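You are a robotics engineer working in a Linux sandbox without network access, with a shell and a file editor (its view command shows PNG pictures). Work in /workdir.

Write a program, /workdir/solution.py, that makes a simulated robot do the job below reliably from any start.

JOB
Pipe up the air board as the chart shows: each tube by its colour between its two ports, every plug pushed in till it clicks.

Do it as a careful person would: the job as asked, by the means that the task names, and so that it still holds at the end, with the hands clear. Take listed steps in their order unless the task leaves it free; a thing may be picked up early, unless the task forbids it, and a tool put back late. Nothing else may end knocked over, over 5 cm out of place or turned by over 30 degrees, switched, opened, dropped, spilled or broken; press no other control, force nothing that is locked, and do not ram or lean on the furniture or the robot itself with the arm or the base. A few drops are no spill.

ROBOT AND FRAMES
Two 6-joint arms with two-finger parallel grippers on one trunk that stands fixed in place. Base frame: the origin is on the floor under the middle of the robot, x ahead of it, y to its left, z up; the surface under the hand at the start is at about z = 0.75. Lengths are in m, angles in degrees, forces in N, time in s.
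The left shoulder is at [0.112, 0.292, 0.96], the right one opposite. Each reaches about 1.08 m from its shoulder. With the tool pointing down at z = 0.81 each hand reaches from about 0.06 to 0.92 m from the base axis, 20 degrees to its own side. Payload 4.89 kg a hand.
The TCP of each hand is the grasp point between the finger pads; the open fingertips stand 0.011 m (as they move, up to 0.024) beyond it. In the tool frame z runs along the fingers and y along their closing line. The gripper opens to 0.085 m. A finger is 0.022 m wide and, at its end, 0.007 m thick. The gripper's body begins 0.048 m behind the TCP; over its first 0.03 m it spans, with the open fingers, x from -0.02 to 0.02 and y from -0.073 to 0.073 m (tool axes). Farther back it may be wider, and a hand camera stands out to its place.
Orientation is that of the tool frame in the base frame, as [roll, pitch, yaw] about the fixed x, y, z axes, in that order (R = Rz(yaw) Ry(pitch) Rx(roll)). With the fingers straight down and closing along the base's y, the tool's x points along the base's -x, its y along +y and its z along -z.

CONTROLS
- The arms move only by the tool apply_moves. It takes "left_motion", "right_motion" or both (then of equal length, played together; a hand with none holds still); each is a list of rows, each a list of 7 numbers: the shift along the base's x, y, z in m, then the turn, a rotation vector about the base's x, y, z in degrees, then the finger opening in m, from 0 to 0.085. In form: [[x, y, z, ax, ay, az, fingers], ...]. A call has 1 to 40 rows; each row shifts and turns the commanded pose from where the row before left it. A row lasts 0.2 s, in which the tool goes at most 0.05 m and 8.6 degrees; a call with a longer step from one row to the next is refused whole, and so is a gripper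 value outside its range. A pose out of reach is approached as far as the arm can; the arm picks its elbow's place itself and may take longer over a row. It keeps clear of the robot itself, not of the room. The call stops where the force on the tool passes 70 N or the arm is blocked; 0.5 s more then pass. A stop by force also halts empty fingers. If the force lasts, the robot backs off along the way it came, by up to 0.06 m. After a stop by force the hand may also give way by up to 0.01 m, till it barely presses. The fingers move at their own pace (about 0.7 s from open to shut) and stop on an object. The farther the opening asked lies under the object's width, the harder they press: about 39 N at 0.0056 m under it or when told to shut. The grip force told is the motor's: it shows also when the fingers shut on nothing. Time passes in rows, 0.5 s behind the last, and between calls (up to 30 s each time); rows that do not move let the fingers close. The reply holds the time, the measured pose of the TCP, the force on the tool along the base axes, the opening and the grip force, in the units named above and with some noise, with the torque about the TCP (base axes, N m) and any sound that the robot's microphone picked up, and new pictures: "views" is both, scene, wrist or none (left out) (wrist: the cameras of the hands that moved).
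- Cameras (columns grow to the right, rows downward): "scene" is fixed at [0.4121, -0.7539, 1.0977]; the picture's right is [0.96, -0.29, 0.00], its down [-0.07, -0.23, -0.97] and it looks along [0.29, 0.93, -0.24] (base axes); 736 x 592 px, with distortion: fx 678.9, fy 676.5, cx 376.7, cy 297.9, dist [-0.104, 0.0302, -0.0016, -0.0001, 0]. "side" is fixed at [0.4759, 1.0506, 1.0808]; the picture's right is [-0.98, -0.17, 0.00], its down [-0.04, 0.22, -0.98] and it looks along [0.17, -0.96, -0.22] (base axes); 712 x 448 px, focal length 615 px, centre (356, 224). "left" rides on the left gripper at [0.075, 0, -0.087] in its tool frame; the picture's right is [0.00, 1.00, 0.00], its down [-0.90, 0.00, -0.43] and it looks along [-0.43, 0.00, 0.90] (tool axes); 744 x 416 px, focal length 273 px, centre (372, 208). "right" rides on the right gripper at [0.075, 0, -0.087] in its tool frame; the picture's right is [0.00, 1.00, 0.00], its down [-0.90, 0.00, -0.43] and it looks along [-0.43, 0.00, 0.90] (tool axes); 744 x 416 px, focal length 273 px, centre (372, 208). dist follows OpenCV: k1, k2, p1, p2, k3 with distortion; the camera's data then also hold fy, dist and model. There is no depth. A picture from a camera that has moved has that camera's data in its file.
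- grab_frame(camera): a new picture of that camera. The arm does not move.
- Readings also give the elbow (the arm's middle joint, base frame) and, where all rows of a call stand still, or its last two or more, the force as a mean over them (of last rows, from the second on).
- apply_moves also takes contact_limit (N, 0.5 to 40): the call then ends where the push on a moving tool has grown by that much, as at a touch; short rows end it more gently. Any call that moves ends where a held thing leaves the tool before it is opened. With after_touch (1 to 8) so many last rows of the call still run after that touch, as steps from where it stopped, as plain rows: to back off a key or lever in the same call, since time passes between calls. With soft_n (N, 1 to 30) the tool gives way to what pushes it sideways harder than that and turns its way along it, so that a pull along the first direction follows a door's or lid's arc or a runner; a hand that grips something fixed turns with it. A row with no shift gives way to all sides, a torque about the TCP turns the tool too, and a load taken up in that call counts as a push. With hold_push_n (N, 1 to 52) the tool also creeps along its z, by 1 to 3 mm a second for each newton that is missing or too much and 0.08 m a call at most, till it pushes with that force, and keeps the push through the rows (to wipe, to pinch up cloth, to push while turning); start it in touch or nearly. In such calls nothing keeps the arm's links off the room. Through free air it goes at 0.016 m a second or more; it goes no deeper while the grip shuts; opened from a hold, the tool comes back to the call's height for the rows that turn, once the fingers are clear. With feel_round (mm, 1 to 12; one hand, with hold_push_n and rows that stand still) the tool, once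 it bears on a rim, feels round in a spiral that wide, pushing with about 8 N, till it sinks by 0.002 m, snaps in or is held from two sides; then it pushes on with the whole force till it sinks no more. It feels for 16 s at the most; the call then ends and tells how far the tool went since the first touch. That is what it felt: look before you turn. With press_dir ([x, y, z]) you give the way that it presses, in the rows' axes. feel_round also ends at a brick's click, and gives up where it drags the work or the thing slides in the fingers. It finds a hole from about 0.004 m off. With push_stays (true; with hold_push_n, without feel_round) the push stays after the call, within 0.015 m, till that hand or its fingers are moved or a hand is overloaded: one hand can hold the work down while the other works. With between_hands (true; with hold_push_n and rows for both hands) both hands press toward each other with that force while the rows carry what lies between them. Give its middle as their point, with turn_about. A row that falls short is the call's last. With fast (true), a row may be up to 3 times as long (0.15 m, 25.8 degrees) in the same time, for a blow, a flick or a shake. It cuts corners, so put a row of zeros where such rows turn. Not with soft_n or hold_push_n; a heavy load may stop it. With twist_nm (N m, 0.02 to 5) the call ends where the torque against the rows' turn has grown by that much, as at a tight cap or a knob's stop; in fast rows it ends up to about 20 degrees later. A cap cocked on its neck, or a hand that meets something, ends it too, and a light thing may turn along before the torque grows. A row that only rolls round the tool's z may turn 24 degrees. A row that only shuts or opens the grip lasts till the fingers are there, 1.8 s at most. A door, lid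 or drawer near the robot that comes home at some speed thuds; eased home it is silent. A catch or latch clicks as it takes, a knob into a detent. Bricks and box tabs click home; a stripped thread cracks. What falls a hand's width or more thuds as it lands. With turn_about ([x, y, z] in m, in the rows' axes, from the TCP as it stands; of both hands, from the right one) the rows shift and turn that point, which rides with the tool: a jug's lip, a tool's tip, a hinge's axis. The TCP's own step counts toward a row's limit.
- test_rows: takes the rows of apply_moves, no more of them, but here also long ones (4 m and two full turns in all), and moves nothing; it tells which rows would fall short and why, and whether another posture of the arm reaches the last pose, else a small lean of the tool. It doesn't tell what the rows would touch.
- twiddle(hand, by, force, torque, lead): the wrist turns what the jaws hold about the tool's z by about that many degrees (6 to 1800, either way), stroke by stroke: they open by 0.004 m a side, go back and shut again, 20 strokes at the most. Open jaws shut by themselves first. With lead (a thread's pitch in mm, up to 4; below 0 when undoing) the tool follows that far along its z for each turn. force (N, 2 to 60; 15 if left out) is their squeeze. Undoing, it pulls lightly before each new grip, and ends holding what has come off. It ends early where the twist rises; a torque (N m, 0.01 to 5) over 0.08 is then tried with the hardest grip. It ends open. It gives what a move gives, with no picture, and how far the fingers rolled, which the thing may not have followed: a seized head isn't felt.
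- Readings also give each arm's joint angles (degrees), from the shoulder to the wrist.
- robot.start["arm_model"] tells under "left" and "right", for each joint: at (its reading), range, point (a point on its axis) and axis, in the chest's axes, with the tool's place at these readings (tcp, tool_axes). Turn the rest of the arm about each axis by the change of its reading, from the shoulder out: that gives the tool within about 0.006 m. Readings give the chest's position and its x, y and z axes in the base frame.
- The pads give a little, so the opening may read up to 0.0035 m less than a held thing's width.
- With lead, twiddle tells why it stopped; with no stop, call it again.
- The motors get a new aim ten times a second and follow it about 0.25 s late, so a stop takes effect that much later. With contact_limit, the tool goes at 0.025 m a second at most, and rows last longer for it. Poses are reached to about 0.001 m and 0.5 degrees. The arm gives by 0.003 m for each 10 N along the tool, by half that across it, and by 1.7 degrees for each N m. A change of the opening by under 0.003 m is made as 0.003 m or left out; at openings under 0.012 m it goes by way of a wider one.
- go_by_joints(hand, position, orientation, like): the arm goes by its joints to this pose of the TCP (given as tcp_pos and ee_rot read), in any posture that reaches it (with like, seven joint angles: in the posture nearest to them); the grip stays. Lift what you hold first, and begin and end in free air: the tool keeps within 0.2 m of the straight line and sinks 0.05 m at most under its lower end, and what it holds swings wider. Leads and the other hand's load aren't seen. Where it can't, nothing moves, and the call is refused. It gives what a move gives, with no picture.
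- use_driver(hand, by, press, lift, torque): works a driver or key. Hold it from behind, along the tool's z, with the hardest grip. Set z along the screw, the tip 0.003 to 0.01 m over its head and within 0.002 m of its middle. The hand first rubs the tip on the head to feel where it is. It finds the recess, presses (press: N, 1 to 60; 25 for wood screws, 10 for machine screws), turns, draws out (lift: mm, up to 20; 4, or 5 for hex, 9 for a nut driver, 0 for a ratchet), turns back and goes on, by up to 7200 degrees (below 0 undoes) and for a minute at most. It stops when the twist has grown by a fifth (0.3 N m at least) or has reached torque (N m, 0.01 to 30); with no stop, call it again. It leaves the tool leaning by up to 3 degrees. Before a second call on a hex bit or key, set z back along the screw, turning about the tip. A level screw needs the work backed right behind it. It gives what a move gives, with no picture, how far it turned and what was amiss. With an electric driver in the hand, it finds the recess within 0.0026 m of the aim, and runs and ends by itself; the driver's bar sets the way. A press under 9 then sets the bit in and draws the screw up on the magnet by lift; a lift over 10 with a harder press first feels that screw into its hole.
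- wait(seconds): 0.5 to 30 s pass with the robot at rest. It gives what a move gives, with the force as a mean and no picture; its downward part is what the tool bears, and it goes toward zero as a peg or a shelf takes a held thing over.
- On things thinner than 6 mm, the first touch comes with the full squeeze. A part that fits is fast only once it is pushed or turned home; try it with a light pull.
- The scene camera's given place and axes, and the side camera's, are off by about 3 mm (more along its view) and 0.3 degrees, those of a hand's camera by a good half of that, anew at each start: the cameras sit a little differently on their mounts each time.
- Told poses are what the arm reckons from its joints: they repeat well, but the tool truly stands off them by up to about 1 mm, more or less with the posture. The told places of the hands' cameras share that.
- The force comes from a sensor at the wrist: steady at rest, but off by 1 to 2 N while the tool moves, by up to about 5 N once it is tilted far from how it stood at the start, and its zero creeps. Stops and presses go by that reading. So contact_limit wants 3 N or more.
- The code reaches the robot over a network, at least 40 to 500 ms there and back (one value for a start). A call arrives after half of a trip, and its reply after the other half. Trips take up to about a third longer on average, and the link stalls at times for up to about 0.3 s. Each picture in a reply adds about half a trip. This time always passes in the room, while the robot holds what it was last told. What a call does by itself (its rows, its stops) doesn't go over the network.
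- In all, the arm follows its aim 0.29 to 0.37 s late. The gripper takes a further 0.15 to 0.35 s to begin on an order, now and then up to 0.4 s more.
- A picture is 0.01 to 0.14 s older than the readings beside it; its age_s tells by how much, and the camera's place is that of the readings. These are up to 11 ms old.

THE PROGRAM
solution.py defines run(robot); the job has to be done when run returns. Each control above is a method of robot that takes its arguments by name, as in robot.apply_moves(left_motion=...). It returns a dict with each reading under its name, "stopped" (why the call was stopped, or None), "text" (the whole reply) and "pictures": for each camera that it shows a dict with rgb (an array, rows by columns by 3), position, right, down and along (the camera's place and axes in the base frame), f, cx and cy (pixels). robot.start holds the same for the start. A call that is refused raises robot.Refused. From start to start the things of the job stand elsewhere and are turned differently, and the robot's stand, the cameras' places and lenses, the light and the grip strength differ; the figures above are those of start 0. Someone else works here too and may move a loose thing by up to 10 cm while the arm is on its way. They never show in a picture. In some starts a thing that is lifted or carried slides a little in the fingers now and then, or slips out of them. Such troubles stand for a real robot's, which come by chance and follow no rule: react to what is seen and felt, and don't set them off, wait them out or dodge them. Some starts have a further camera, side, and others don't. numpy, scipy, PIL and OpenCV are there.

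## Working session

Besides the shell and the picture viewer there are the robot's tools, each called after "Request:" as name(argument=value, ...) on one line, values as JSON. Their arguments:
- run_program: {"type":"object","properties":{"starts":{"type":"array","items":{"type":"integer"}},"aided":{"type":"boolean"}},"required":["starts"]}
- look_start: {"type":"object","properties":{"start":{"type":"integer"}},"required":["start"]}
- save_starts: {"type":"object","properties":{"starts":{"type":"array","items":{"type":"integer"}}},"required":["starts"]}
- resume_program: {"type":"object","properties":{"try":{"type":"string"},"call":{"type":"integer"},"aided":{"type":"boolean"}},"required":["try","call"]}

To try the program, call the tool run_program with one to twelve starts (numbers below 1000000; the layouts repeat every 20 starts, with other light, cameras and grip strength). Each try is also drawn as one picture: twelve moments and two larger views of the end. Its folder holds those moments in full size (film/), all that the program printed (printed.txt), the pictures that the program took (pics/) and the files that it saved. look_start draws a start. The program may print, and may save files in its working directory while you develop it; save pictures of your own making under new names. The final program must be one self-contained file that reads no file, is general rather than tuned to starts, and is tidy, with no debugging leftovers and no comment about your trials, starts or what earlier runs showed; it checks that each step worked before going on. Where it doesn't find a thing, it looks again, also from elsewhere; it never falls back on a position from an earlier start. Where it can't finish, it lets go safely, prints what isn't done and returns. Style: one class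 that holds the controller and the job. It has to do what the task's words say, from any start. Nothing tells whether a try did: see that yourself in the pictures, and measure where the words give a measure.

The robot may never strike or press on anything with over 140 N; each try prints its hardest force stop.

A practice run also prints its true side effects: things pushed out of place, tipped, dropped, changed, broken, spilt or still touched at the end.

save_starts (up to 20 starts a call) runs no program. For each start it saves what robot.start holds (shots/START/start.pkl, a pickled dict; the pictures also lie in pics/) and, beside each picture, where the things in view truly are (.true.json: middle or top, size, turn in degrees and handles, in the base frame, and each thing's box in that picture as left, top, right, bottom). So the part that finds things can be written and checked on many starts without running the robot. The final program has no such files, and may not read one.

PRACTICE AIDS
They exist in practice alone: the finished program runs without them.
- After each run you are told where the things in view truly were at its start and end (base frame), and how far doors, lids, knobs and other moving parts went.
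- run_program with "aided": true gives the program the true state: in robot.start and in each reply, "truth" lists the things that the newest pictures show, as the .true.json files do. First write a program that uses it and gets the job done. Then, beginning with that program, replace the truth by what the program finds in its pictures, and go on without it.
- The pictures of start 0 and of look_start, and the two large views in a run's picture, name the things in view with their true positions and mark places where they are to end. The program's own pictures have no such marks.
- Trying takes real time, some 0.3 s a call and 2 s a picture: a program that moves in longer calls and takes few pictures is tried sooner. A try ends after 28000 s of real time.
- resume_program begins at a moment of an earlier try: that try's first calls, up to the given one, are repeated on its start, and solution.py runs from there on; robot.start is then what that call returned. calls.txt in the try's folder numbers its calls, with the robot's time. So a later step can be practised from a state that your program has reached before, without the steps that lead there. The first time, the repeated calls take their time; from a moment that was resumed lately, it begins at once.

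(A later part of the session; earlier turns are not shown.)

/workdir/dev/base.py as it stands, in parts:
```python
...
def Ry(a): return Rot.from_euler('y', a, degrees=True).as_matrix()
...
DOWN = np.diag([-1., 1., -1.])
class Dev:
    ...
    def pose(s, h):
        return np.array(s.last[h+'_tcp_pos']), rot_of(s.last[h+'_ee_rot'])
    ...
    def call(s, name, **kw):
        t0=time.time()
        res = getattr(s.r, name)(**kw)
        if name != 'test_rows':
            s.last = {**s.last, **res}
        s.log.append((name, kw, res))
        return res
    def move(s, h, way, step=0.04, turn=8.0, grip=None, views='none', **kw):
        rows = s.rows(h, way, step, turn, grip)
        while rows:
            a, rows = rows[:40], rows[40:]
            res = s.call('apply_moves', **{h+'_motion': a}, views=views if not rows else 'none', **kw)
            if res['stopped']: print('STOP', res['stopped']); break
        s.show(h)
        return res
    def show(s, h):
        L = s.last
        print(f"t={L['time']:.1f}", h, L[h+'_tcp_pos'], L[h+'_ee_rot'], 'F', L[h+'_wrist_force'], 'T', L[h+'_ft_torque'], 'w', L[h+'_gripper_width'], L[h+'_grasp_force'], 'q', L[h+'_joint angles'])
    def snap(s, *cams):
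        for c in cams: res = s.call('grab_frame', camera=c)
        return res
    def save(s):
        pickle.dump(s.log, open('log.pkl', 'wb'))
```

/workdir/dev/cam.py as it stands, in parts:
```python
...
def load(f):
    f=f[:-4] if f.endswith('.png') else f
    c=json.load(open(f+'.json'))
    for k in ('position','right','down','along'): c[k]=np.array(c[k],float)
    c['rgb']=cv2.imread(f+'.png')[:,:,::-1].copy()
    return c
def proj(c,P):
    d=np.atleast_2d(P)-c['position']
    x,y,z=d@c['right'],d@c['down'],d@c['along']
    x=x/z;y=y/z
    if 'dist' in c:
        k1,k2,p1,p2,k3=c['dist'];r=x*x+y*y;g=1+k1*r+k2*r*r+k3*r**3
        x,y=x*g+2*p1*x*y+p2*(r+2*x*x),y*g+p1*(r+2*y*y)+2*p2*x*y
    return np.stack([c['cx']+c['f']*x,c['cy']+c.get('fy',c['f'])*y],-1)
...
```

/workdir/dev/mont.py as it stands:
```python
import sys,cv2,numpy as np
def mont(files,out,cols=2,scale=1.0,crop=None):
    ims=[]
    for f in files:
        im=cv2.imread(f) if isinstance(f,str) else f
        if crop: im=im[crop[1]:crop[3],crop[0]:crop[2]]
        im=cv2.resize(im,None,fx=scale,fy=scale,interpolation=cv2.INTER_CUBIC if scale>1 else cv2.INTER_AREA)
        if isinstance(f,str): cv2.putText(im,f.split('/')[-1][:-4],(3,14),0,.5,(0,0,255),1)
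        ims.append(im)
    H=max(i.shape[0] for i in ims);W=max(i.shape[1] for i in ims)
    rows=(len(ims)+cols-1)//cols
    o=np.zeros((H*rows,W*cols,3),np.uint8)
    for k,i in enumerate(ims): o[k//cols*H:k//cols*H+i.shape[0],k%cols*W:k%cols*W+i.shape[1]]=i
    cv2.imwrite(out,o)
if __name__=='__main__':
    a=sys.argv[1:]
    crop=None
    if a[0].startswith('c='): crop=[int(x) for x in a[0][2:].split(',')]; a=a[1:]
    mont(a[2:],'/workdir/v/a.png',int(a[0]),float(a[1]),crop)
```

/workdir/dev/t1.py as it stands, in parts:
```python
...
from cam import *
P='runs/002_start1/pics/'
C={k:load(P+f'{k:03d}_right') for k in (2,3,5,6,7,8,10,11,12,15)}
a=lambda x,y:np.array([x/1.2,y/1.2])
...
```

Request:
run_program(starts=[1], aided=true)

```text
start 1: the program ran to its end; ended at 23 s after 11 calls; force stops 0; side effects: air yellow a is still touched; picture: runs/003_start1/film.png
truly, at the start (base frame, m): red air tube middle [0.625, 0.213, 0.763]; red tube plug middle [0.479, 0.213, 0.765], turned -90.0 degrees; red tube plug middle [0.771, 0.213, 0.765], turned -90.0 degrees; yellow air tube middle [0.625, -0.273, 0.763]; yellow tube plug middle [0.479, -0.273, 0.765], turned -90.0 degrees; yellow tube plug middle [0.771, -0.273, 0.765], turned -90.0 degrees; blue air tube middle [0.625, -0.193, 0.763]; blue tube plug middle [0.479, -0.193, 0.765], turned -90.0 degrees; blue tube plug middle [0.771, -0.193, 0.765], turned -90.0 degrees; blue air tube middle [0.625, 0.293, 0.763]; blue tube plug middle [0.479, 0.293, 0.765], turned -90.0 degrees; blue tube plug middle [0.771, 0.293, 0.765], turned -90.0 degrees; blue air tube middle [0.625, 0.333, 0.763]; blue tube plug middle [0.479, 0.333, 0.765], turned -90.0 degrees; blue tube plug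 middle [0.771, 0.333, 0.765], turned -90.0 degrees; black air tube middle [0.625, -0.233, 0.763]
truly, at the end (base frame, m): red air tube middle [0.625, 0.213, 0.763]; red tube plug middle [0.48, 0.213, 0.765], turned -90.0 degrees; red tube plug middle [0.77, 0.213, 0.765], turned -90.0 degrees; yellow air tube middle [0.591, -0.072, 0.895]; yellow tube plug middle [0.51, -0.04, 0.839], turned -67.0 degrees; yellow tube plug middle [0.69, -0.11, 0.827], turned -112.0 degrees; blue air tube middle [0.625, -0.193, 0.763]; blue tube plug middle [0.48, -0.193, 0.765], turned -90.0 degrees; blue tube plug middle [0.77, -0.193, 0.765], turned -90.0 degrees; blue air tube middle [0.625, 0.293, 0.763]; blue tube plug middle [0.48, 0.293, 0.765], turned -90.0 degrees; blue tube plug middle [0.77, 0.293, 0.765], turned -90.0 degrees; blue air tube middle [0.625, 0.333, 0.763]; blue tube plug middle [0.48, 0.333, 0.765], turned -90.0 degrees; blue tube plug middle [0.77, 0.333, 0.765], turned -90.0 degrees; black air tube middle [0.625, -0.233, 0.763]
] T [-0.11, 0.32, 0.25] w 0.0285 0.1 q [1.2, 37.9, 0.0, 92.0, 79.6, 89.1, 0.7]
t=7.4 right [0.496, -0.2731, 0.7833] [179.9, -50.2, -179.9] F [0.9, 0.6, -1.6] T [-0.02, 0.22, 0.16] w 0.0285 0.1 q [1.2, 40.4, 0.0, 92.8, 83.0, 89.0, 0.7]
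t=9.2 right [0.496, -0.2731, 0.7833] [-179.5, -49.9, 179.7] F [0.9, 0.7, -1.6] T [-0.03, 0.21, 0.15] w 0.0118 27.8 q [1.3, 40.2, 0.0, 93.0, 83.4, 89.2, 1.0]
t=10.8 right [0.4965, -0.2732, 0.863] [179.4, -49.9, -179.5] F [1.1, 1.0, -1.8] T [-0.06, 0.26, 0.15] w 0.0118 27.5 q [1.1, 33.5, 0.0, 90.5, 74.1, 88.9, 0.4]
t=14.0 right [0.4967, -0.2731, 0.9829] [-179.9, 39.8, -179.8] F [0.1, -0.7, -1.4] T [0.07, -0.07, 0.03] w 0.0118 27.6 q [2.6, -9.3, 0.0, 143.7, 174.3, 91.7, 1.9]
[{'name': 'yellow air tube', 'centre': [0.604, -0.274, 0.988], 'corners': [[0.516, -0.273, 0.986], [0.516, -0.273, 0.986], [0.684, -0.276, 0.908], [0.684, -0.276, 0.908]], 'top_z': 1.029}, {'name': 'yellow tube plug', 'centre': [0.516, -0.273, 0.966], 'size': [0.013, 0.013, 0.041], 'yaw': -67.0, 'tilt': 1, 'foot_top_z': [0.946, 0.987]}, {'name': 'yellow tube plug', 'centre': [0.692, -0.277, 0.89], 'size': [0.013, 0.013, 0.041], 'yaw': -72.0, 'tilt': 24, 'foot_top_z': [0.868, 0.912]}]
t=16.4 right [0.4967, -0.2733, 1.1327] [179.8, 39.9, 179.7] F [-0.4, -1.3, -1.6] T [0.11, -0.13, 0.09] w 0.0118 27.6 q [2.6, -23.4, 0.0, 127.6, 144.0, 91.7, 2.3]
[{'name': 'yellow air tube', 'centre': [0.601, -0.275, 1.131], 'corners': [[0.516, -0.273, 1.136], [0.516, -0.273, 1.136], [0.672, -0.276, 1.043], [0.672, -0.276, 1.043]], 'top_z': 1.176}, {'name': 'yellow tube plug', 'centre': [0.516, -0.273, 1.116], 'size': [0.013, 0.013, 0.041], 'yaw': -67.0, 'tilt': 1, 'foot_top_z': [1.096, 1.137]}, {'name': 'yellow tube plug', 'centre': [0.678, -0.276, 1.024], 'size': [0.013, 0.013, 0.041], 'yaw': -72.0, 'tilt': 18, 'foot_top_z': [1.002, 1.046]}]
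t=22.6 right [0.4908, -0.0402, 0.8556] [179.6, 40.3, 179.9] F [-0.1, 0.1, -1.0] T [-0.03, -0.06, -0.01] w 0.0118 27.3 q [37.4, 27.3, 0.0, 127.0, 188.5, 112.9, 30.3]
[{'name': 'yellow air tube', 'centre': [0.591, -0.072, 0.895], 'corners': [[0.51, -0.04, 0.868], [0.68, -0.107, 0.844], [0.68, -0.107, 0.844], [0.51, -0.04, 0.858]], 'top_z': 0.924}, {'name': 'yellow tube plug', 'centre': [0.51, -0.039, 0.839], 'size': [0.013, 0.013, 0.041], 'yaw': -67.0, 'tilt': 1, 'foot_top_z': [0.818, 0.859]}, {'name': 'yellow tube plug', 'centre': [0.69, -0.11, 0.827], 'size': [0.013, 0.013, 0.041], 'yaw': -112.0, 'tilt': 33, 'foot_top_z': [0.806, 0.848]}]
```

```bash
cd /workdir; P=runs/003_start1/pics; ls $P/*.png | xargs -n1 basename | tr '\n' ' '; head -8 runs/003_start1/printed.txt | cut -c1-250; python3 dev/mont.py 3 0.8 $(ls $P/*.png | tail -n +5 | grep -v left)
```

```text
000_left.png 000_right.png 000_scene.png 000_side.png 003_right.png 005_right.png 005_scene.png 006_right.png 007_right.png 007_scene.png 008_right.png 008_scene.png 009_right.png 009_scene.png 010_side.png 011_right.png 011_scene.png 012_side.png t=1.8 left [0.4997, 0.4501, 1.0999] [-179.8, 0.1, 179.9] F [-0.4, 0.0, 0.6] T [0.04, -0.06, -0.01] w 0.0851 0.0 q [-21.7, -9.6, 0.0, 105.0, 95.5, 89.8, -21.8]
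tcp [ 0.49643138 -0.273       0.783032  ] plug in tool [-0.00678676  0.          0.01996467]
t=3.9 right [0.4966, -0.2733, 0.9338] [-179.9, -49.8, 179.8] F [1.1, 0.7, -1.5] T [-0.04, 0.25, 0.17] w 0.0285 0.0 q [1.2, 28.8, 0.0, 86.3, 65.2, 89.1, 0.8]
t=5.5 right [0.4966, -0.2733, 0.8125] [179.9, -50.3, -179.9] F [1.4, 1.5, -2.1] T [-0.11, 0.32, 0.25] w 0.0285 0.1 q [1.2, 37.9, 0.0, 92.0, 79.6, 89.1, 0.7]
t=7.4 right [0.496, -0.2731, 0.7833] [179.9, -50.2, -179.9] F [0.9, 0.6, -1.6] T [-0.02, 0.22, 0.16] w 0.0285 0.1 q [1.2, 40.4, 0.0, 92.8, 83.0, 89.0, 0.7]
t=9.2 right [0.496, -0.2731, 0.7833] [-179.5, -49.9, 179.7] F [0.9, 0.7, -1.6] T [-0.03, 0.21, 0.15] w 0.0118 27.8 q [1.3, 40.2, 0.0, 93.0, 83.4, 89.2, 1.0]
t=10.8 right [0.4965, -0.2732, 0.863] [179.4, -49.9, -179.5] F [1.1, 1.0, -1.8] T [-0.06, 0.26, 0.15] w 0.0118 27.5 q [1.1, 33.5, 0.0, 90.5, 74.1, 88.9, 0.4]
t=14.0 right [0.4967, -0.2731, 0.9829] [-179.9, 39.8, -179.8] F [0.1, -0.7, -1.4] T [0.07, -0.07, 0.03] w 0.0118 27.6 q [2.6, -9.3, 0.0, 143.7, 174.3, 91.7, 1.9]
```

View /workdir/v/a.png

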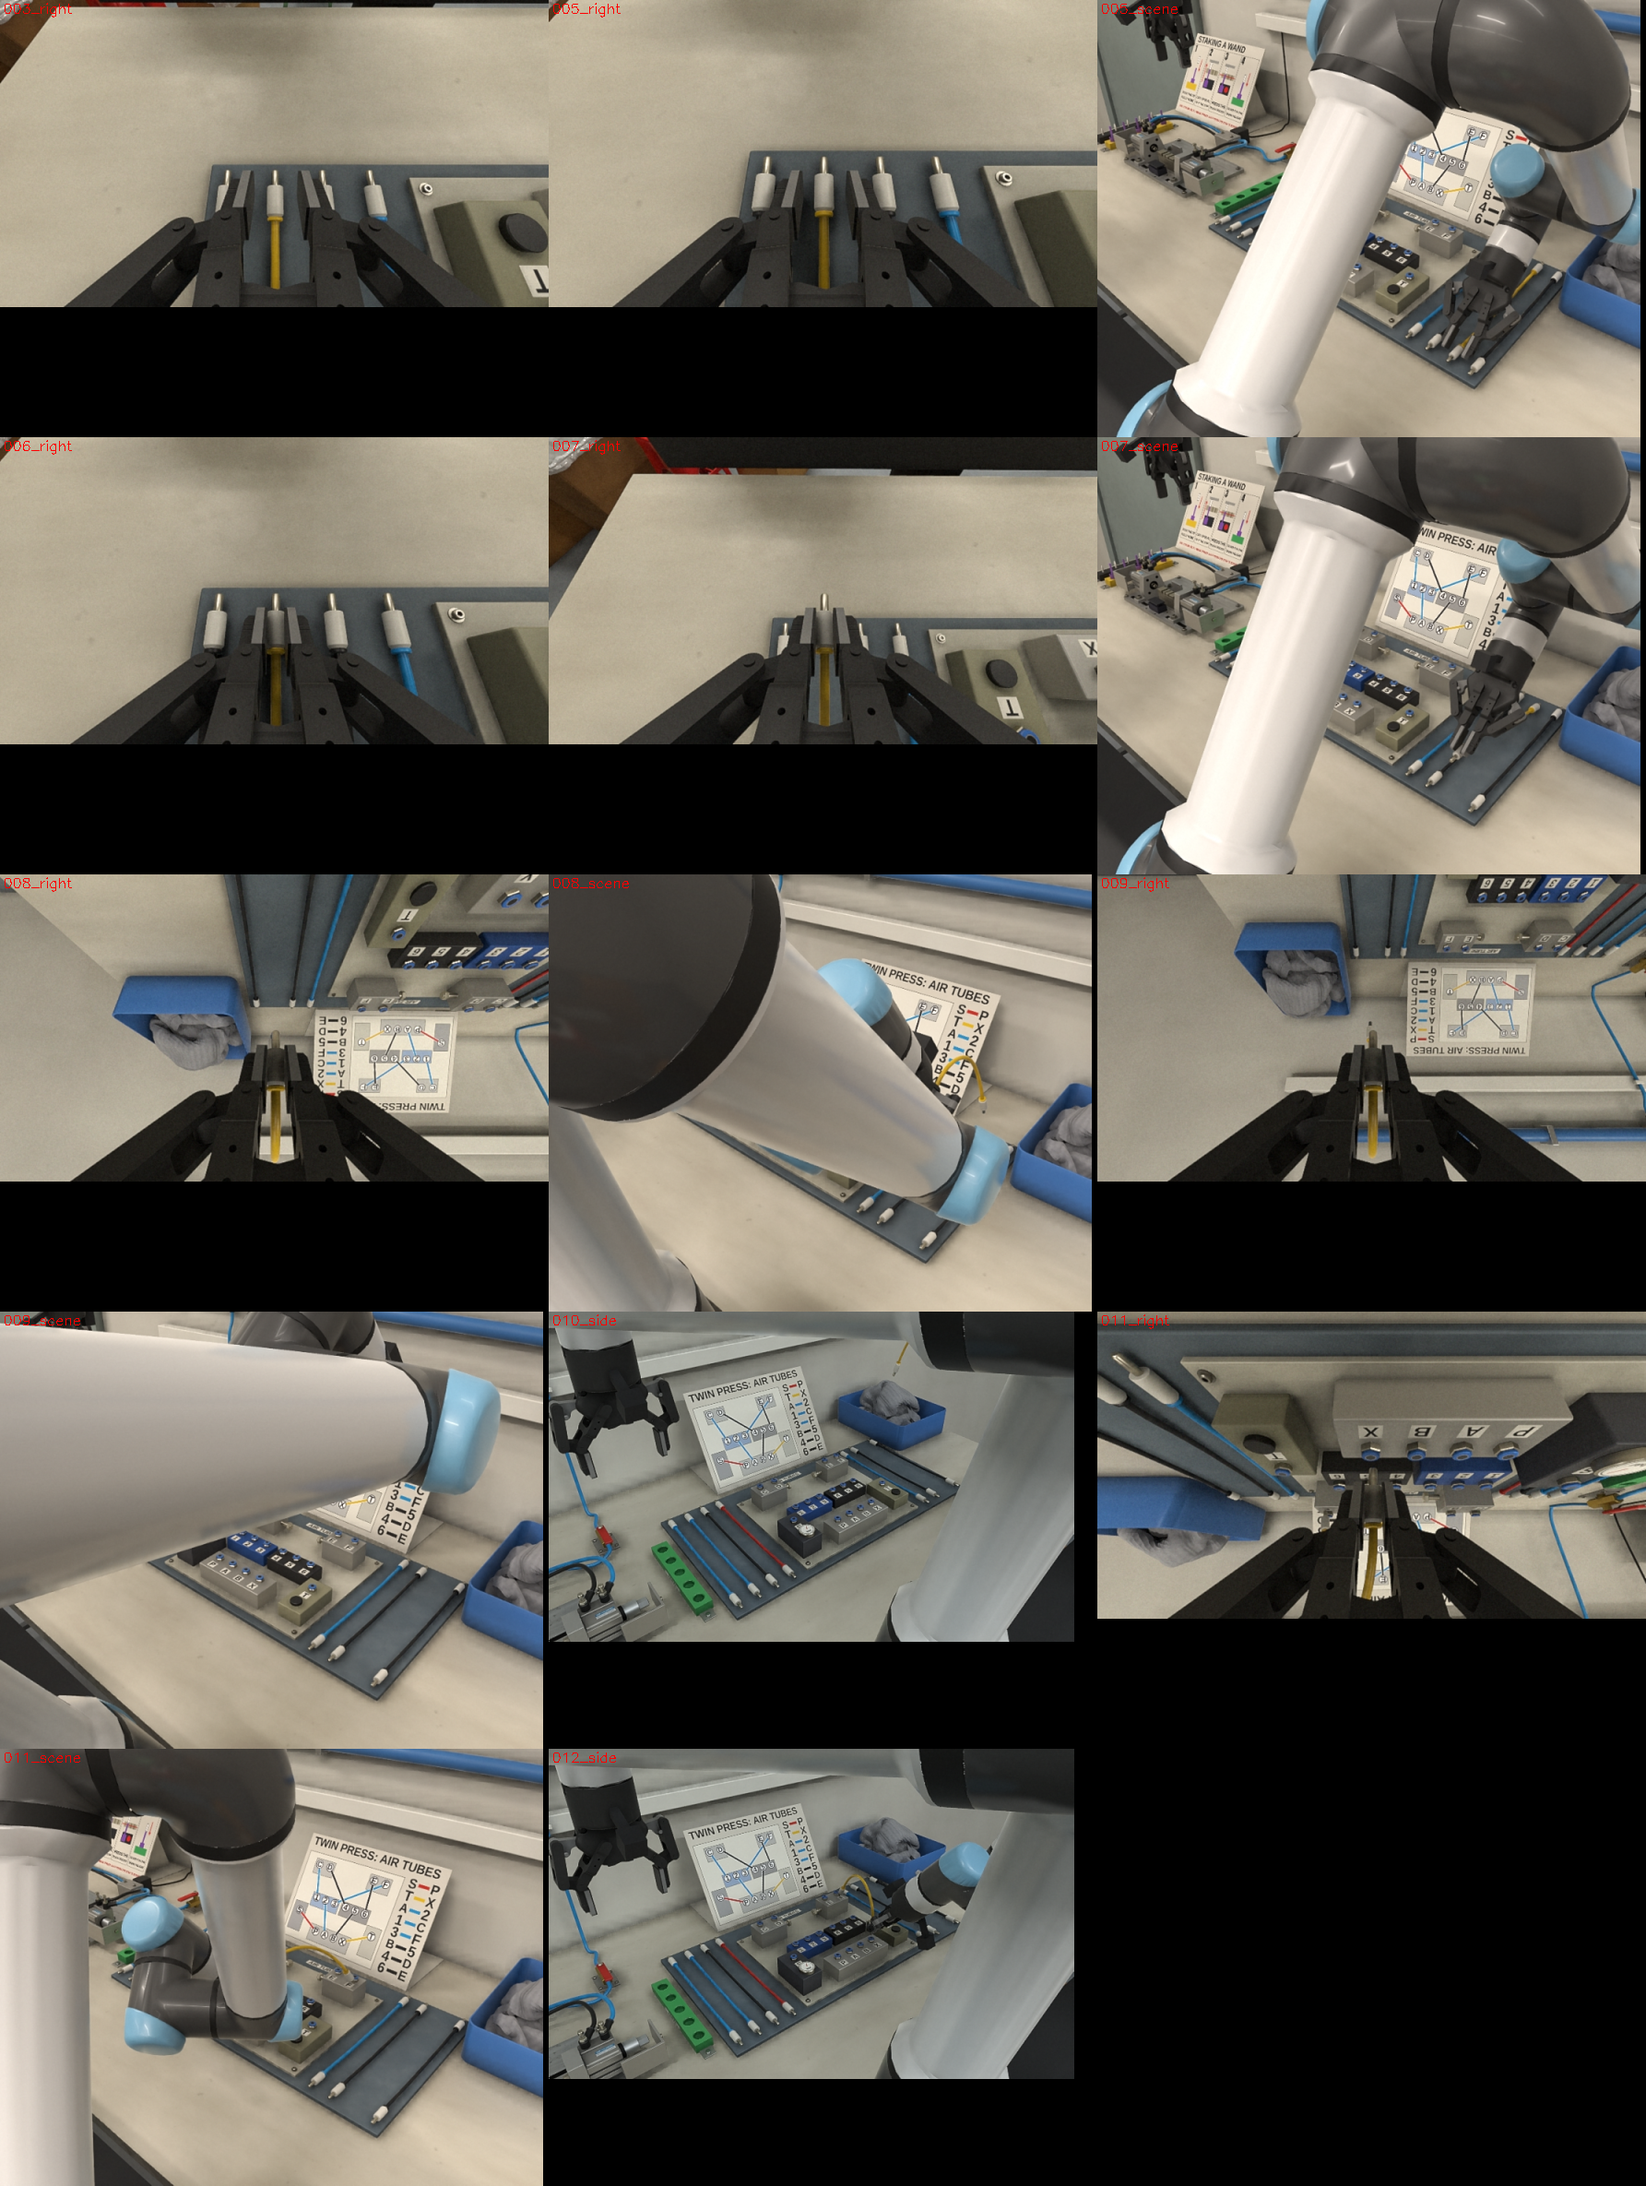

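```bash
cd /workdir; cat > dev/e3.py <<'EOF'
def run(robot):
    d = Dev(robot)
    d.grip['right']=0
    def tr(r): print('   ',[(t['centre'],t.get('tilt'),t.get('yaw')) for t in r['truth'] if 'yellow' in t['name']])
    def extra(r): print('   ',[l for l in r['text'].split('\n') if not l.startswith(('left','right_','chest','time'))])
    r=d.call('apply_moves', right_motion=[[0,-0.0005,-0.007,0,0,0,0]]); d.show('right'); tr(r)
    for k in range(24):
        r=d.call('apply_moves', right_motion=[[0,0,-0.001,0,0,0,0]]+[[0,0,0,0,0,0,0]]*2); d.show('right'); tr(r); extra(r)
        if r['right_wrist_force'][2]>35: break
    d.snap('right')
    print(r.keys())
    d.save()
EOF
cat dev/base.py dev/e3.py > solution.py; cat runs/003_start1/calls.txt | tail -3
```

```text
9 16.6 s grab_frame
10 22.6 s apply_moves
11 22.7 s grab_frame
```

Request:
resume_program(try="runs/003_start1", call=10, aided=true)

```text
start 1: the program ran to its end; ended at 56 s after 26 calls; force stops 0; side effects: air yellow a is still touched; picture: runs/004_start1/film.png
truly, at the start (base frame, m): red air tube middle [0.625, 0.213, 0.763]; red tube plug middle [0.479, 0.213, 0.765], turned -90.0 degrees; red tube plug middle [0.771, 0.213, 0.765], turned -90.0 degrees; yellow air tube middle [0.625, -0.273, 0.763]; yellow tube plug middle [0.479, -0.273, 0.765], turned -90.0 degrees; yellow tube plug middle [0.771, -0.273, 0.765], turned -90.0 degrees; blue air tube middle [0.625, -0.193, 0.763]; blue tube plug middle [0.479, -0.193, 0.765], turned -90.0 degrees; blue tube plug middle [0.771, -0.193, 0.765], turned -90.0 degrees; blue air tube middle [0.625, 0.293, 0.763]; blue tube plug middle [0.479, 0.293, 0.765], turned -90.0 degrees; blue tube plug middle [0.771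, 0.293, 0.765], turned -90.0 degrees; blue air tube middle [0.625, 0.333, 0.763]; blue tube plug middle [0.479, 0.333, 0.765], turned -90.0 degrees; blue tube plug middle [0.771, 0.333, 0.765], turned -90.0 degrees; black air tube middle [0.625, -0.233, 0.763]
truly, at the end (base frame, m): red air tube middle [0.625, 0.213, 0.763]; red tube plug middle [0.48, 0.213, 0.765], turned -90.0 degrees; red tube plug middle [0.771, 0.213, 0.765], turned -90.0 degrees; yellow air tube middle [0.588, -0.071, 0.883]; yellow tube plug middle [0.51, -0.041, 0.815], turned -68.0 degrees; yellow tube plug middle [0.69, -0.111, 0.827], turned -112.0 degrees; blue air tube middle [0.625, -0.193, 0.763]; blue tube plug middle [0.479, -0.193, 0.765], turned -90.0 degrees; blue tube plug middle [0.771, -0.193, 0.765], turned -90.0 degrees; blue air tube middle [0.625, 0.293, 0.763]; blue tube plug middle [0.48, 0.293, 0.765], turned -90.0 degrees; blue tube plug middle [0.771, 0.293, 0.765], turned -90.0 degrees; blue air tube middle [0.625, 0.333, 0.763]; blue tube plug middle [0.48, 0.333, 0.765], turned -90.0 degrees; blue tube plug middle [0.771, 0.333, 0.765], turned -90.0 degrees; black air tube middle [0.625, -0.233, 0.763]
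8 27.5 q [37.7, 30.9, 0.0, 127.3, 192.9, 113.9, 30.4]
    [([0.588, -0.071, 0.885], None, None), ([0.51, -0.041, 0.819], 0, -68.0), ([0.69, -0.111, 0.827], 35, -112.0)]
    ["right joints allow a turn about the tool's z of: [140.0, -200.0]"]
t=50.5 right [0.4909, -0.0413, 0.8326] [-179.9, 40.9, 179.8] F [-1.5, -3.7, 9.1] T [-0.12, -0.16, -0.05] w 0.0118 27.9 q [37.7, 31.2, 0.0, 127.1, 192.6, 113.7, 30.4]
    [([0.588, -0.071, 0.884], None, None), ([0.51, -0.041, 0.816], 0, -68.0), ([0.69, -0.111, 0.827], 35, -112.0)]
    ["right joints allow a turn about the tool's z of: [140.0, -200.0]", 'heard: snap']
t=51.8 right [0.4907, -0.0412, 0.832] [179.9, 41.0, 179.8] F [0.2, -3.3, 8.7] T [0.01, -0.23, 0.06] w 0.0118 27.6 q [37.6, 31.3, 0.0, 127.2, 193.1, 113.6, 30.4]
    [([0.588, -0.071, 0.884], None, None), ([0.51, -0.041, 0.816], 0, -67.0), ([0.69, -0.111, 0.827], 35, -112.0)]
    ["right joints allow a turn about the tool's z of: [140.0, -200.0]"]
t=53.1 right [0.4907, -0.0411, 0.8318] [-180.0, 41.0, 179.7] F [-2.1, -5.3, 12.8] T [-0.01, -0.16, 0.02] w 0.0118 27.9 q [37.7, 31.4, 0.0, 127.2, 193.1, 113.8, 30.5]
    [([0.588, -0.071, 0.883], None, None), ([0.51, -0.041, 0.815], 0, -68.0), ([0.69, -0.111, 0.827], 35, -112.0)]
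    ["right joints allow a turn about the tool's z of: [140.0, -200.0]"]
t=54.5 right [0.4906, -0.0412, 0.8317] [179.8, 41.3, 179.6] F [-0.4, -4.0, 14.9] T [0.02, -0.22, 0.03] w 0.0118 28.0 q [37.7, 31.6, 0.0, 127.3, 193.6, 113.8, 30.4]
    [([0.588, -0.071, 0.883], None, None), ([0.51, -0.041, 0.815], 0, -68.0), ([0.69, -0.111, 0.827], 35, -112.0)]
    ["right joints allow a turn about the tool's z of: [140.0, -200.0]"]
t=55.8 right [0.4906, -0.0412, 0.8317] [179.8, 41.3, 179.6] F [-0.6, -4.1, 14.9] T [0.03, -0.26, 0.05] w 0.0118 27.9 q [37.7, 31.6, 0.0, 127.3, 193.6, 113.8, 30.4]
    [([0.588, -0.071, 0.883], None, None), ([0.51, -0.041, 0.815], 0, -68.0), ([0.69, -0.111, 0.827], 35, -112.0)]
    ["right joints allow a turn about the tool's z of: [140.0, -200.0]"]
dict_keys(['stopped', 'text', 'time', 'left_tcp_pos', 'left_ee_rot', 'left_wrist_force', 'left_mean force', 'left_ft_torque', 'left_gripper_width', 'left_grasp_force', 'left_joint angles', 'left_elbow', 'right_tcp_pos', 'right_ee_rot', 'right_wrist_force', 'right_mean force', 'right_ft_torque', 'right_gripper_width', 'right_grasp_force', 'right_joint angles', 'right_elbow', "right joints allow a turn about the tool's z of", 'chest position', 'chest axes', 'truth', 'pictures'])
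```

```bash
cd /workdir; python3 - <<'EOF'
import pickle
L=pickle.load(open('runs/004_start1/log.pkl','rb'))
for n,kw,r in L:
    if n=='apply_moves':
        t=[x for x in r['truth'] if x['name']=='yellow tube plug'][0]
        print(r['time'],r['right_tcp_pos'],r['right_ee_rot'],r.get('right_mean force'),t['centre'],t['foot_top_z'],r.get('heard'))
EOF
```

```text
23.6 [0.4908, -0.0403, 0.8483] [179.6, 40.3, 179.9] None [0.51, -0.04, 0.832] [0.811, 0.852] None
24.9 [0.4911, -0.041, 0.8476] [179.6, 40.3, 179.9] [0.01, 0.32, -1.28] [0.51, -0.04, 0.831] [0.81, 0.851] None
26.3 [0.4908, -0.041, 0.8465] [179.6, 40.3, 179.9] [-0.94, 0.24, -1.08] [0.51, -0.04, 0.83] [0.809, 0.85] None
27.6 [0.4911, -0.0408, 0.8454] [179.6, 40.3, 179.9] [-0.64, -0.29, -1.11] [0.51, -0.04, 0.829] [0.808, 0.849] None
29.0 [0.4911, -0.0411, 0.8449] [179.7, 40.4, 179.9] [-0.65, -1.86, 0.59] [0.51, -0.04, 0.828] [0.808, 0.849] None
30.3 [0.4908, -0.0416, 0.8448] [179.7, 40.4, 179.9] [-0.31, -2.14, 1.37] [0.51, -0.041, 0.828] [0.807, 0.848] None
31.7 [0.491, -0.0414, 0.8435] [-179.8, 40.4, 179.9] [-1.19, -3.92, 2.83] [0.51, -0.041, 0.827] [0.806, 0.847] None
33.0 [0.4904, -0.0414, 0.8428] [-179.9, 40.7, 179.9] [1.63, -3.18, 2.44] [0.51, -0.041, 0.826] [0.806, 0.847] None
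34.4 [0.4906, -0.0415, 0.8424] [-179.9, 40.5, 179.9] [-0.85, -3.79, 2.84] [0.51, -0.041, 0.826] [0.805, 0.846] None
35.7 [0.4907, -0.0412, 0.8415] [-179.7, 40.7, 179.9] [-0.81, -5.45, 4.32] [0.51, -0.041, 0.825] [0.804, 0.845] None
37.0 [0.4907, -0.0414, 0.8394] [180.0, 40.6, 179.9] [-0.1, -3.03, 3.93] [0.51, -0.041, 0.823] [0.802, 0.844] None
38.4 [0.491, -0.0414, 0.8389] [-179.9, 40.5, 179.9] [-2.49, -3.09, 3.11] [0.51, -0.041, 0.822] [0.802, 0.843] None
39.7 [0.4908, -0.0412, 0.8387] [-179.7, 40.6, 179.9] [-1.65, -4.98, 4.37] [0.51, -0.041, 0.822] [0.802, 0.843] None
41.1 [0.4907, -0.0413, 0.8383] [-180.0, 40.8, 179.8] [-0.68, -3.22, 5.22] [0.51, -0.041, 0.822] [0.801, 0.842] None
42.4 [0.4909, -0.0414, 0.8378] [-179.9, 40.8, 179.9] [-2.8, -4.42, 7.64] [0.51, -0.041, 0.821] [0.801, 0.842] None
43.8 [0.4909, -0.0413, 0.8375] [-179.9, 40.8, 179.8] [-2.97, -4.67, 8.6] [0.51, -0.041, 0.821] [0.8, 0.841] None
45.1 [0.4906, -0.0412, 0.8368] [-179.9, 40.9, 179.8] [-3.19, -4.89, 10.14] [0.51, -0.041, 0.82] [0.8, 0.841] None
46.4 [0.4906, -0.0411, 0.8366] [-179.9, 40.9, 179.8] [-3.12, -4.97, 10.89] [0.51, -0.041, 0.82] [0.8, 0.841] None
47.8 [0.4907, -0.0413, 0.8362] [-180.0, 41.1, 179.8] [-1.9, -4.39, 12.98] [0.51, -0.041, 0.82] [0.799, 0.84] None
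49.1 [0.4906, -0.0414, 0.8358] [179.9, 41.3, 179.7] [-1.23, -3.43, 14.89] [0.51, -0.041, 0.819] [0.799, 0.84] None
50.5 [0.4909, -0.0413, 0.8326] [-179.9, 40.9, 179.8] [-1.39, -3.69, 9.46] [0.51, -0.041, 0.816] [0.796, 0.837] snap
51.8 [0.4907, -0.0412, 0.832] [179.9, 41.0, 179.8] [0.16, -3.27, 8.81] [0.51, -0.041, 0.816] [0.795, 0.836] None
53.1 [0.4907, -0.0411, 0.8318] [-180.0, 41.0, 179.7] [-2.16, -5.29, 12.44] [0.51, -0.041, 0.815] [0.795, 0.836] None
54.5 [0.4906, -0.0412, 0.8317] [179.8, 41.3, 179.6] [-0.65, -4.25, 14.31] [0.51, -0.041, 0.815] [0.795, 0.836] None
55.8 [0.4906, -0.0412, 0.8317] [179.8, 41.3, 179.6] [-0.36, -4.07, 14.66] [0.51, -0.041, 0.815] [0.795, 0.836] None
```

```bash
cd /workdir; cat > dev/e4.py <<'EOF'
def run(robot):
    d = Dev(robot); d.show=lambda h:None
    d.grip['right']=0
    def tr(r): return [(t['centre'],t.get('tilt'),t.get('yaw')) for t in r['truth'] if 'yellow tube' in t['name']]
    def rep(tag,r): print(tag, r['time'], r['right_tcp_pos'], r['right_ee_rot'], r['right_wrist_force'], r['right_ft_torque'], r['stopped'], r.get('heard'), tr(r)[0], [l for l in r['text'].split('\n') if not l.startswith(('left','right','chest','time'))])
    p0,R0=d.pose('right')
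    p0=np.array([0.4907,-0.0405,0.8480]); R0=Ry(-40.3)@DOWN
    d.move('right',[(p0+[0,0,0.15],R0)],step=0.03)
    for k in range(14):
        r=d.call('wait',seconds=0.5); print(r['time'],tr(r)[1])
    for dx,dy,soft in [(0,0.0015,0),(0,0.0025,0),(0.0025,0,0),(-0.0025,0,0),(0,0.0025,2),(0,0.0035,2)]:
        d.move('right',[(p0+[dx,dy,0],R0)])
        kw=dict(soft_n=soft) if soft else {}
        r=d.move('right',[(p0+[dx,dy,-0.010],R0)],step=0.002,contact_limit=7,**kw); rep(str((dx,dy,soft)),r)
        d.move('right',[(d.pose('right')[0]+[0,0,0.012],None)],step=0.005)
    for dx,dy in [(0.003,0.002)]:
        d.move('right',[(p0+[dx,dy,-0.002],R0)])
        r=d.call('apply_moves',right_motion=[[0]*7]*5,hold_push_n=24,feel_round=5,press_dir=[0,0,-1]); rep('feel',r)
    r=d.call('apply_moves',right_motion=[[0,0,0.001,0,0,0,0]]*10,contact_limit=25); rep('pull',r)
    r=d.call('apply_moves',right_motion=[[0,0,0.001,0,0,0,0]]*10,contact_limit=10); rep('pull',r)
    d.save()
EOF
cat dev/base.py dev/e4.py > solution.py
```

```text
(no output)
```

Request:
resume_program(try="runs/003_start1", call=10, aided=true)

```text
start 1: the program ran to its end; ended at 79 s after 37 calls; force stops 0; side effects: air yellow a is still touched; picture: runs/005_start1/film.png
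truly, at the start (base frame, m): red air tube middle [0.625, 0.213, 0.763]; red tube plug middle [0.479, 0.213, 0.765], turned -90.0 degrees; red tube plug middle [0.771, 0.213, 0.765], turned -90.0 degrees; yellow air tube middle [0.625, -0.273, 0.763]; yellow tube plug middle [0.479, -0.273, 0.765], turned -90.0 degrees; yellow tube plug middle [0.771, -0.273, 0.765], turned -90.0 degrees; blue air tube middle [0.625, -0.193, 0.763]; blue tube plug middle [0.479, -0.193, 0.765], turned -90.0 degrees; blue tube plug middle [0.771, -0.193, 0.765], turned -90.0 degrees; blue air tube middle [0.625, 0.293, 0.763]; blue tube plug middle [0.479, 0.293, 0.765], turned -90.0 degrees; blue tube plug middle [0.771, 0.293, 0.765], turned -90.0 degrees; blue air tube middle [0.625, 0.333, 0.763]; blue tube plug middle [0.479, 0.333, 0.765], turned -90.0 degrees; blue tube plug middle [0.771, 0.333, 0.765], turned -90.0 degrees; black air tube middle [0.625, -0.233, 0.763]
truly, at the end (base frame, m): red air tube middle [0.625, 0.213, 0.763]; red tube plug middle [0.48, 0.213, 0.765], turned -90.0 degrees; red tube plug middle [0.77, 0.213, 0.765], turned -90.0 degrees; yellow air tube middle [0.591, -0.073, 0.875]; yellow tube plug middle [0.51, -0.041, 0.835], turned -67.0 degrees; yellow tube plug middle [0.671, -0.105, 0.785], turned -114.0 degrees; blue air tube middle [0.625, -0.193, 0.763]; blue tube plug middle [0.48, -0.193, 0.765], turned -90.0 degrees; blue tube plug middle [0.771, -0.193, 0.765], turned -90.0 degrees; blue air tube middle [0.625, 0.293, 0.763]; blue tube plug middle [0.48, 0.293, 0.765], turned -90.0 degrees; blue tube plug middle [0.77, 0.293, 0.765], turned -90.0 degrees; blue air tube middle [0.625, 0.333, 0.763]; blue tube plug middle [0.48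, 0.333, 0.765], turned -90.0 degrees; blue tube plug middle [0.77, 0.333, 0.765], turned -90.0 degrees; black air tube middle [0.625, -0.233, 0.763]
.4878, -0.0403, 0.8461] [-180.0, 40.7, 179.8] [1.2, -0.2, 0.6] [0.02, -0.04, 0.02] stopped in row 5 (right hand): the force on the tool changed by as much as was asked; the commanded pose now lies on the row's line, as far along as the tool got None ([0.507, -0.04, 0.829], 1, -67.0) ["stopped in row 5 (right hand): the force on the tool changed by as much as was asked; the commanded pose now lies on the row's line, as far along as the tool got"]
STOP stopped in row 5 (right hand): the force on the tool changed by as much as was asked; the commanded pose now lies on the row's line, as far along as the tool got
(0, 0.0025, 2) 57.5 [0.4911, -0.0385, 0.8459] [179.7, 40.8, 180.0] [1.0, -0.6, 1.3] [0.03, 0.1, 0.03] stopped in row 5 (right hand): the force on the tool changed by as much as was asked; the commanded pose now lies on the row's line, as far along as the tool got None ([0.51, -0.038, 0.829], 1, -67.0) ["stopped in row 5 (right hand): the force on the tool changed by as much as was asked; the commanded pose now lies on the row's line, as far along as the tool got"]
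STOP stopped in row 5 (right hand): the force on the tool changed by as much as was asked; the commanded pose now lies on the row's line, as far along as the tool got
(0, 0.0035, 2) 61.3 [0.4909, -0.0369, 0.8459] [179.9, 40.9, -179.9] [-0.7, -0.4, 0.0] [0.02, -0.18, 0.04] stopped in row 5 (right hand): the force on the tool changed by as much as was asked; the commanded pose now lies on the row's line, as far along as the tool got None ([0.51, -0.036, 0.83], 1, -67.0) ["stopped in row 5 (right hand): the force on the tool changed by as much as was asked; the commanded pose now lies on the row's line, as far along as the tool got"]
feel 73.0 [0.4896, -0.0419, 0.8271] [179.5, 49.7, -179.9] [0.0, -0.7, 1.1] [0.03, -0.2, 0.08] stopped in row 5 (right hand): it sank and bears again, or is held from two sides; the commanded pose is now the measured one snap ([0.51, -0.041, 0.815], 0, -67.0) ['the right tool went since the first touch: [-0.004, -0.0031, -0.0189]', 'heard: snap', 'stopped in row 5 (right hand): it sank and bears again, or is held from two sides; the commanded pose is now the measured one']
pull 75.8 [0.4901, -0.0422, 0.8363] [179.4, 49.5, -180.0] [-1.5, -0.3, -5.4] [-0.01, -0.13, 0.0] None None ([0.51, -0.041, 0.824], 1, -67.0) []
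pull 78.5 [0.4899, -0.0421, 0.8468] [179.5, 49.6, -180.0] [0.0, -1.0, -1.0] [0.06, -0.07, 0.08] None pop ([0.51, -0.041, 0.835], 1, -67.0) ['heard: pop']
```

```bash
cd /workdir; cat runs/005_start1/printed.txt | cut -c1-420
```

```text
25.4 ([0.669, -0.104, 0.9], 22, -112.0)
26.5 ([0.663, -0.101, 0.893], 19, -112.0)
27.6 ([0.66, -0.1, 0.889], 18, -112.0)
28.6 ([0.659, -0.1, 0.889], 18, -112.0)
29.7 ([0.659, -0.1, 0.889], 18, -112.0)
30.7 ([0.659, -0.1, 0.889], 18, -112.0)
31.8 ([0.659, -0.1, 0.889], 18, -112.0)
32.8 ([0.659, -0.1, 0.889], 18, -112.0)
33.9 ([0.659, -0.1, 0.889], 18, -112.0)
34.9 ([0.659, -0.1, 0.889], 18, -112.0)
36.0 ([0.659, -0.1, 0.889], 18, -112.0)
37.0 ([0.659, -0.1, 0.889], 18, -112.0)
38.1 ([0.659, -0.1, 0.889], 18, -112.0)
39.1 ([0.659, -0.1, 0.889], 18, -112.0)
STOP stopped in row 5 (right hand): the force on the tool changed by as much as was asked; the commanded pose now lies on the row's line, as far along as the tool got
(0, 0.0015, 0) 42.3 [0.4904, -0.0394, 0.846] [180.0, 40.7, -179.9] [-0.4, -0.7, 0.2] [0.03, -0.15, 0.05] stopped in row 5 (right hand): the force on the tool changed by as much as was asked; the commanded pose now lies on the row's line, as far along as the tool got None ([0.51, -0.039, 0.829], 0, -67.0) ["stopped in row 5 (right hand): the force on the tool changed by as much as was asked; the commanded pose now lie
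STOP stopped in row 5 (right hand): the force on the tool changed by as much as was asked; the commanded pose now lies on the row's line, as far along as the tool got
(0, 0.0025, 0) 46.2 [0.4905, -0.038, 0.846] [179.9, 40.9, 180.0] [0.4, -0.6, -0.1] [0.06, -0.07, 0.05] stopped in row 5 (right hand): the force on the tool changed by as much as was asked; the commanded pose now lies on the row's line, as far along as the tool got None ([0.51, -0.037, 0.829], 0, -67.0) ["stopped in row 5 (right hand): the force on the tool changed by as much as was asked; the commanded pose now lies 
STOP stopped in row 4 (right hand): the force on the tool changed by as much as was asked; the commanded pose now lies on the row's line, as far along as the tool got
(0.0025, 0, 0) 49.9 [0.4935, -0.041, 0.8461] [179.9, 40.4, 179.9] [-0.1, -0.2, -0.3] [-0.01, -0.03, 0.0] stopped in row 4 (right hand): the force on the tool changed by as much as was asked; the commanded pose now lies on the row's line, as far along as the tool got None ([0.513, -0.04, 0.829], 1, -67.0) ["stopped in row 4 (right hand): the force on the tool changed by as much as was asked; the commanded pose now lie
STOP stopped in row 5 (right hand): the force on the tool changed by as much as was asked; the commanded pose now lies on the row's line, as far along as the tool got
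(-0.0025, 0, 0) 53.7 [0.4878, -0.0403, 0.8461] [-180.0, 40.7, 179.8] [1.2, -0.2, 0.6] [0.02, -0.04, 0.02] stopped in row 5 (right hand): the force on the tool changed by as much as was asked; the commanded pose now lies on the row's line, as far along as the tool got None ([0.507, -0.04, 0.829], 1, -67.0) ["stopped in row 5 (right hand): the force on the tool changed by as much as was asked; the commanded pose now li
STOP stopped in row 5 (right hand): the force on the tool changed by as much as was asked; the commanded pose now lies on the row's line, as far along as the tool got
(0, 0.0025, 2) 57.5 [0.4911, -0.0385, 0.8459] [179.7, 40.8, 180.0] [1.0, -0.6, 1.3] [0.03, 0.1, 0.03] stopped in row 5 (right hand): the force on the tool changed by as much as was asked; the commanded pose now lies on the row's line, as far along as the tool got None ([0.51, -0.038, 0.829], 1, -67.0) ["stopped in row 5 (right hand): the force on the tool changed by as much as was asked; the commanded pose now lies o
STOP stopped in row 5 (right hand): the force on the tool changed by as much as was asked; the commanded pose now lies on the row's line, as far along as the tool got
(0, 0.0035, 2) 61.3 [0.4909, -0.0369, 0.8459] [179.9, 40.9, -179.9] [-0.7, -0.4, 0.0] [0.02, -0.18, 0.04] stopped in row 5 (right hand): the force on the tool changed by as much as was asked; the commanded pose now lies on the row's line, as far along as the tool got None ([0.51, -0.036, 0.83], 1, -67.0) ["stopped in row 5 (right hand): the force on the tool changed by as much as was asked; the commanded pose now lie
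feel 73.0 [0.4896, -0.0419, 0.8271] [179.5, 49.7, -179.9] [0.0, -0.7, 1.1] [0.03, -0.2, 0.08] stopped in row 5 (right hand): it sank and bears again, or is held from two sides; the commanded pose is now the measured one snap ([0.51, -0.041, 0.815], 0, -67.0) ['the right tool went since the first touch: [-0.004, -0.0031, -0.0189]', 'heard: snap', 'stopped in row 5 (right hand): it sank and bears again, or is held from
pull 75.8 [0.4901, -0.0422, 0.8363] [179.4, 49.5, -180.0] [-1.5, -0.3, -5.4] [-0.01, -0.13, 0.0] None None ([0.51, -0.041, 0.824], 1, -67.0) []
pull 78.5 [0.4899, -0.0421, 0.8468] [179.5, 49.6, -180.0] [0.0, -1.0, -1.0] [0.06, -0.07, 0.08] None pop ([0.51, -0.041, 0.835], 1, -67.0) ['heard: pop']
```

```bash
cd /workdir
cat > dev/t2.py <<'EOF'
import sys; sys.path.insert(0,'dev')
from cam import *
from scipy.optimize import least_squares
from scipy.spatial.transform import Rotation as Rot
P='runs/002_start1/pics/'
C={k:load(P+f'{k:03d}_right') for k in (2,3,5,6,7,8,10,11,12)}
M=dict(X=(-.116,-.051,.807),B=(-.116,-.017,.807),A=(-.116,.017,.807),P=(-.116,.051,.807),T=(-.071,-.135,.801),S=(-.071,.136,.815),F=(.081,-.118,.818),E=(.081,-.079,.818),D=(.081,.079,.818),C=(.081,.118,.818))
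for n,y in zip('654321',(-.088,-.054,-.02,.02,.054,.088)): M[n]=(-.016,y,.801)
res=.00025
def patch(c,p,h):
    g=np.arange(-h,h+1)*res
    X,Y=np.meshgrid(p[0]+g,p[1]+g,indexing='ij')
    uv=proj(c,np.stack([X.ravel(),Y.ravel(),np.full(X.size,p[2])],1)).reshape(*X.shape,2).astype(np.float32)
    return cv2.remap(c['rgb'],uv[...,0],uv[...,1],cv2.INTER_CUBIC).astype(np.float32)
g=np.arange(-23,24)*res; r=np.hypot(*np.meshgrid(g,g))
T=np.clip((r-.0037)/.0008+.5,0,1).astype(np.float32); mask=(r<.0056).astype(np.float32)
def find(c,p):
    im=patch(c,p,44); b=im[...,2]-im[...,0]
    s=cv2.matchTemplate(b,T,cv2.TM_CCOEFF_NORMED,mask=mask); s=np.nan_to_num(s)
    i,j=np.unravel_index(s.argmax(),s.shape)
    if min(i,j)==0 or max(i,j)==s.shape[0]-1: return None,0,im
    f=lambda a,b,c:.5*(a-c)/(a-2*b+c)
    q=p+np.array([i+f(*s[i-1:i+2,j])-21,j+f(*s[i,j-1:j+2])-21,0])*res
    return proj(c,q)[0],s[i,j],im
obs=[];pp=[]
N=list(M);X0=np.array([M[n] for n in N])+[.625,.01,0]
for k,c in C.items():
    for i,n in enumerate(N):
        uv=proj(c,X0[i])[0]
        if not(10<uv[0]<734 and 10<uv[1]<406): continue
        u,s,im=find(c,X0[i])
        if s>.8: obs.append((k,i,u)); pp.append(im[:,:,::-1].astype(np.uint8))
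print(len(obs))
def adj(c,x):
    B=np.stack([c['right'],c['down'],c['along']],1); B2=B@Rot.from_rotvec(x[3:6]).as_matrix()
    return {**c,'position':c['position']+B@x[:3],'right':B2[:,0],'down':B2[:,1],'along':B2[:,2]}
def f(x):
    A={k:adj(c,x) for k,c in C.items()}
    X=X0+x[6:].reshape(-1,3)
    return np.concatenate([np.concatenate([(proj(A[k],X[i])[0]-u)/.2 for k,i,u in obs]),x[:3]/.0017,x[3:6]/.003,x[6:]/.01])
r=least_squares(f,np.zeros(6+48),loss='soft_l1',x_scale=1e-3)
print(r.x[:3]*1000,np.degrees(r.x[3:6]))
e=f(r.x)[:2*len(obs)].reshape(-1,2)*.2
for k in C: 
    m=[o[0]==k for o in obs]; print(k,sum(m),e[m].mean(0).round(2),e[m].std(0).round(2))
for n,p in zip(N,X0+r.x[6:].reshape(-1,3)-[.625,.01,0]): print(n,p.round(4))
from mont import mont
mont(pp[::4][:20],'v/a.png',10)
EOF
python3 dev/t2.py
```

```text
95
[-0.34767301  1.3787209  -0.9346428 ] [-0.07721393  0.02275478  0.05702809]
2 16 [-0.02  0.1 ] [0.12 0.08]
3 11 [-0.05  0.11] [0.12 0.18]
5 10 [ 0.12 -0.13] [0.09 0.03]
6 10 [-0.02 -0.03] [0.08 0.04]
7 10 [-0.06  0.19] [0.13 0.2 ]
8 9 [ 0.01 -0.15] [0.09 0.07]
10 11 [-0.2   0.07] [0.12 0.04]
11 14 [ 0.45 -0.05] [0.07 0.06]
12 4 [-0.02 -0.15] [0.07 0.02]
X [-0.1152 -0.0512  0.8091]
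B [-0.1152 -0.0171  0.8093]
A [-0.1152  0.0169  0.8093]
P [-0.1152  0.0509  0.8093]
T [-0.0702 -0.1354  0.8039]
S [-0.0701  0.1349  0.8193]
F [ 0.0852 -0.1206  0.8175]
E [ 0.0852 -0.0805  0.8176]
D [0.0848 0.0798 0.8181]
C [0.0853 0.1201 0.8175]
6 [-0.0152 -0.0894  0.8018]
5 [-0.0152 -0.0553  0.802 ]
4 [-0.0152 -0.0212  0.802 ]
3 [-0.0152  0.0208  0.8021]
2 [-0.0152  0.0549  0.8022]
1 [-0.0152  0.0889  0.8022]
```

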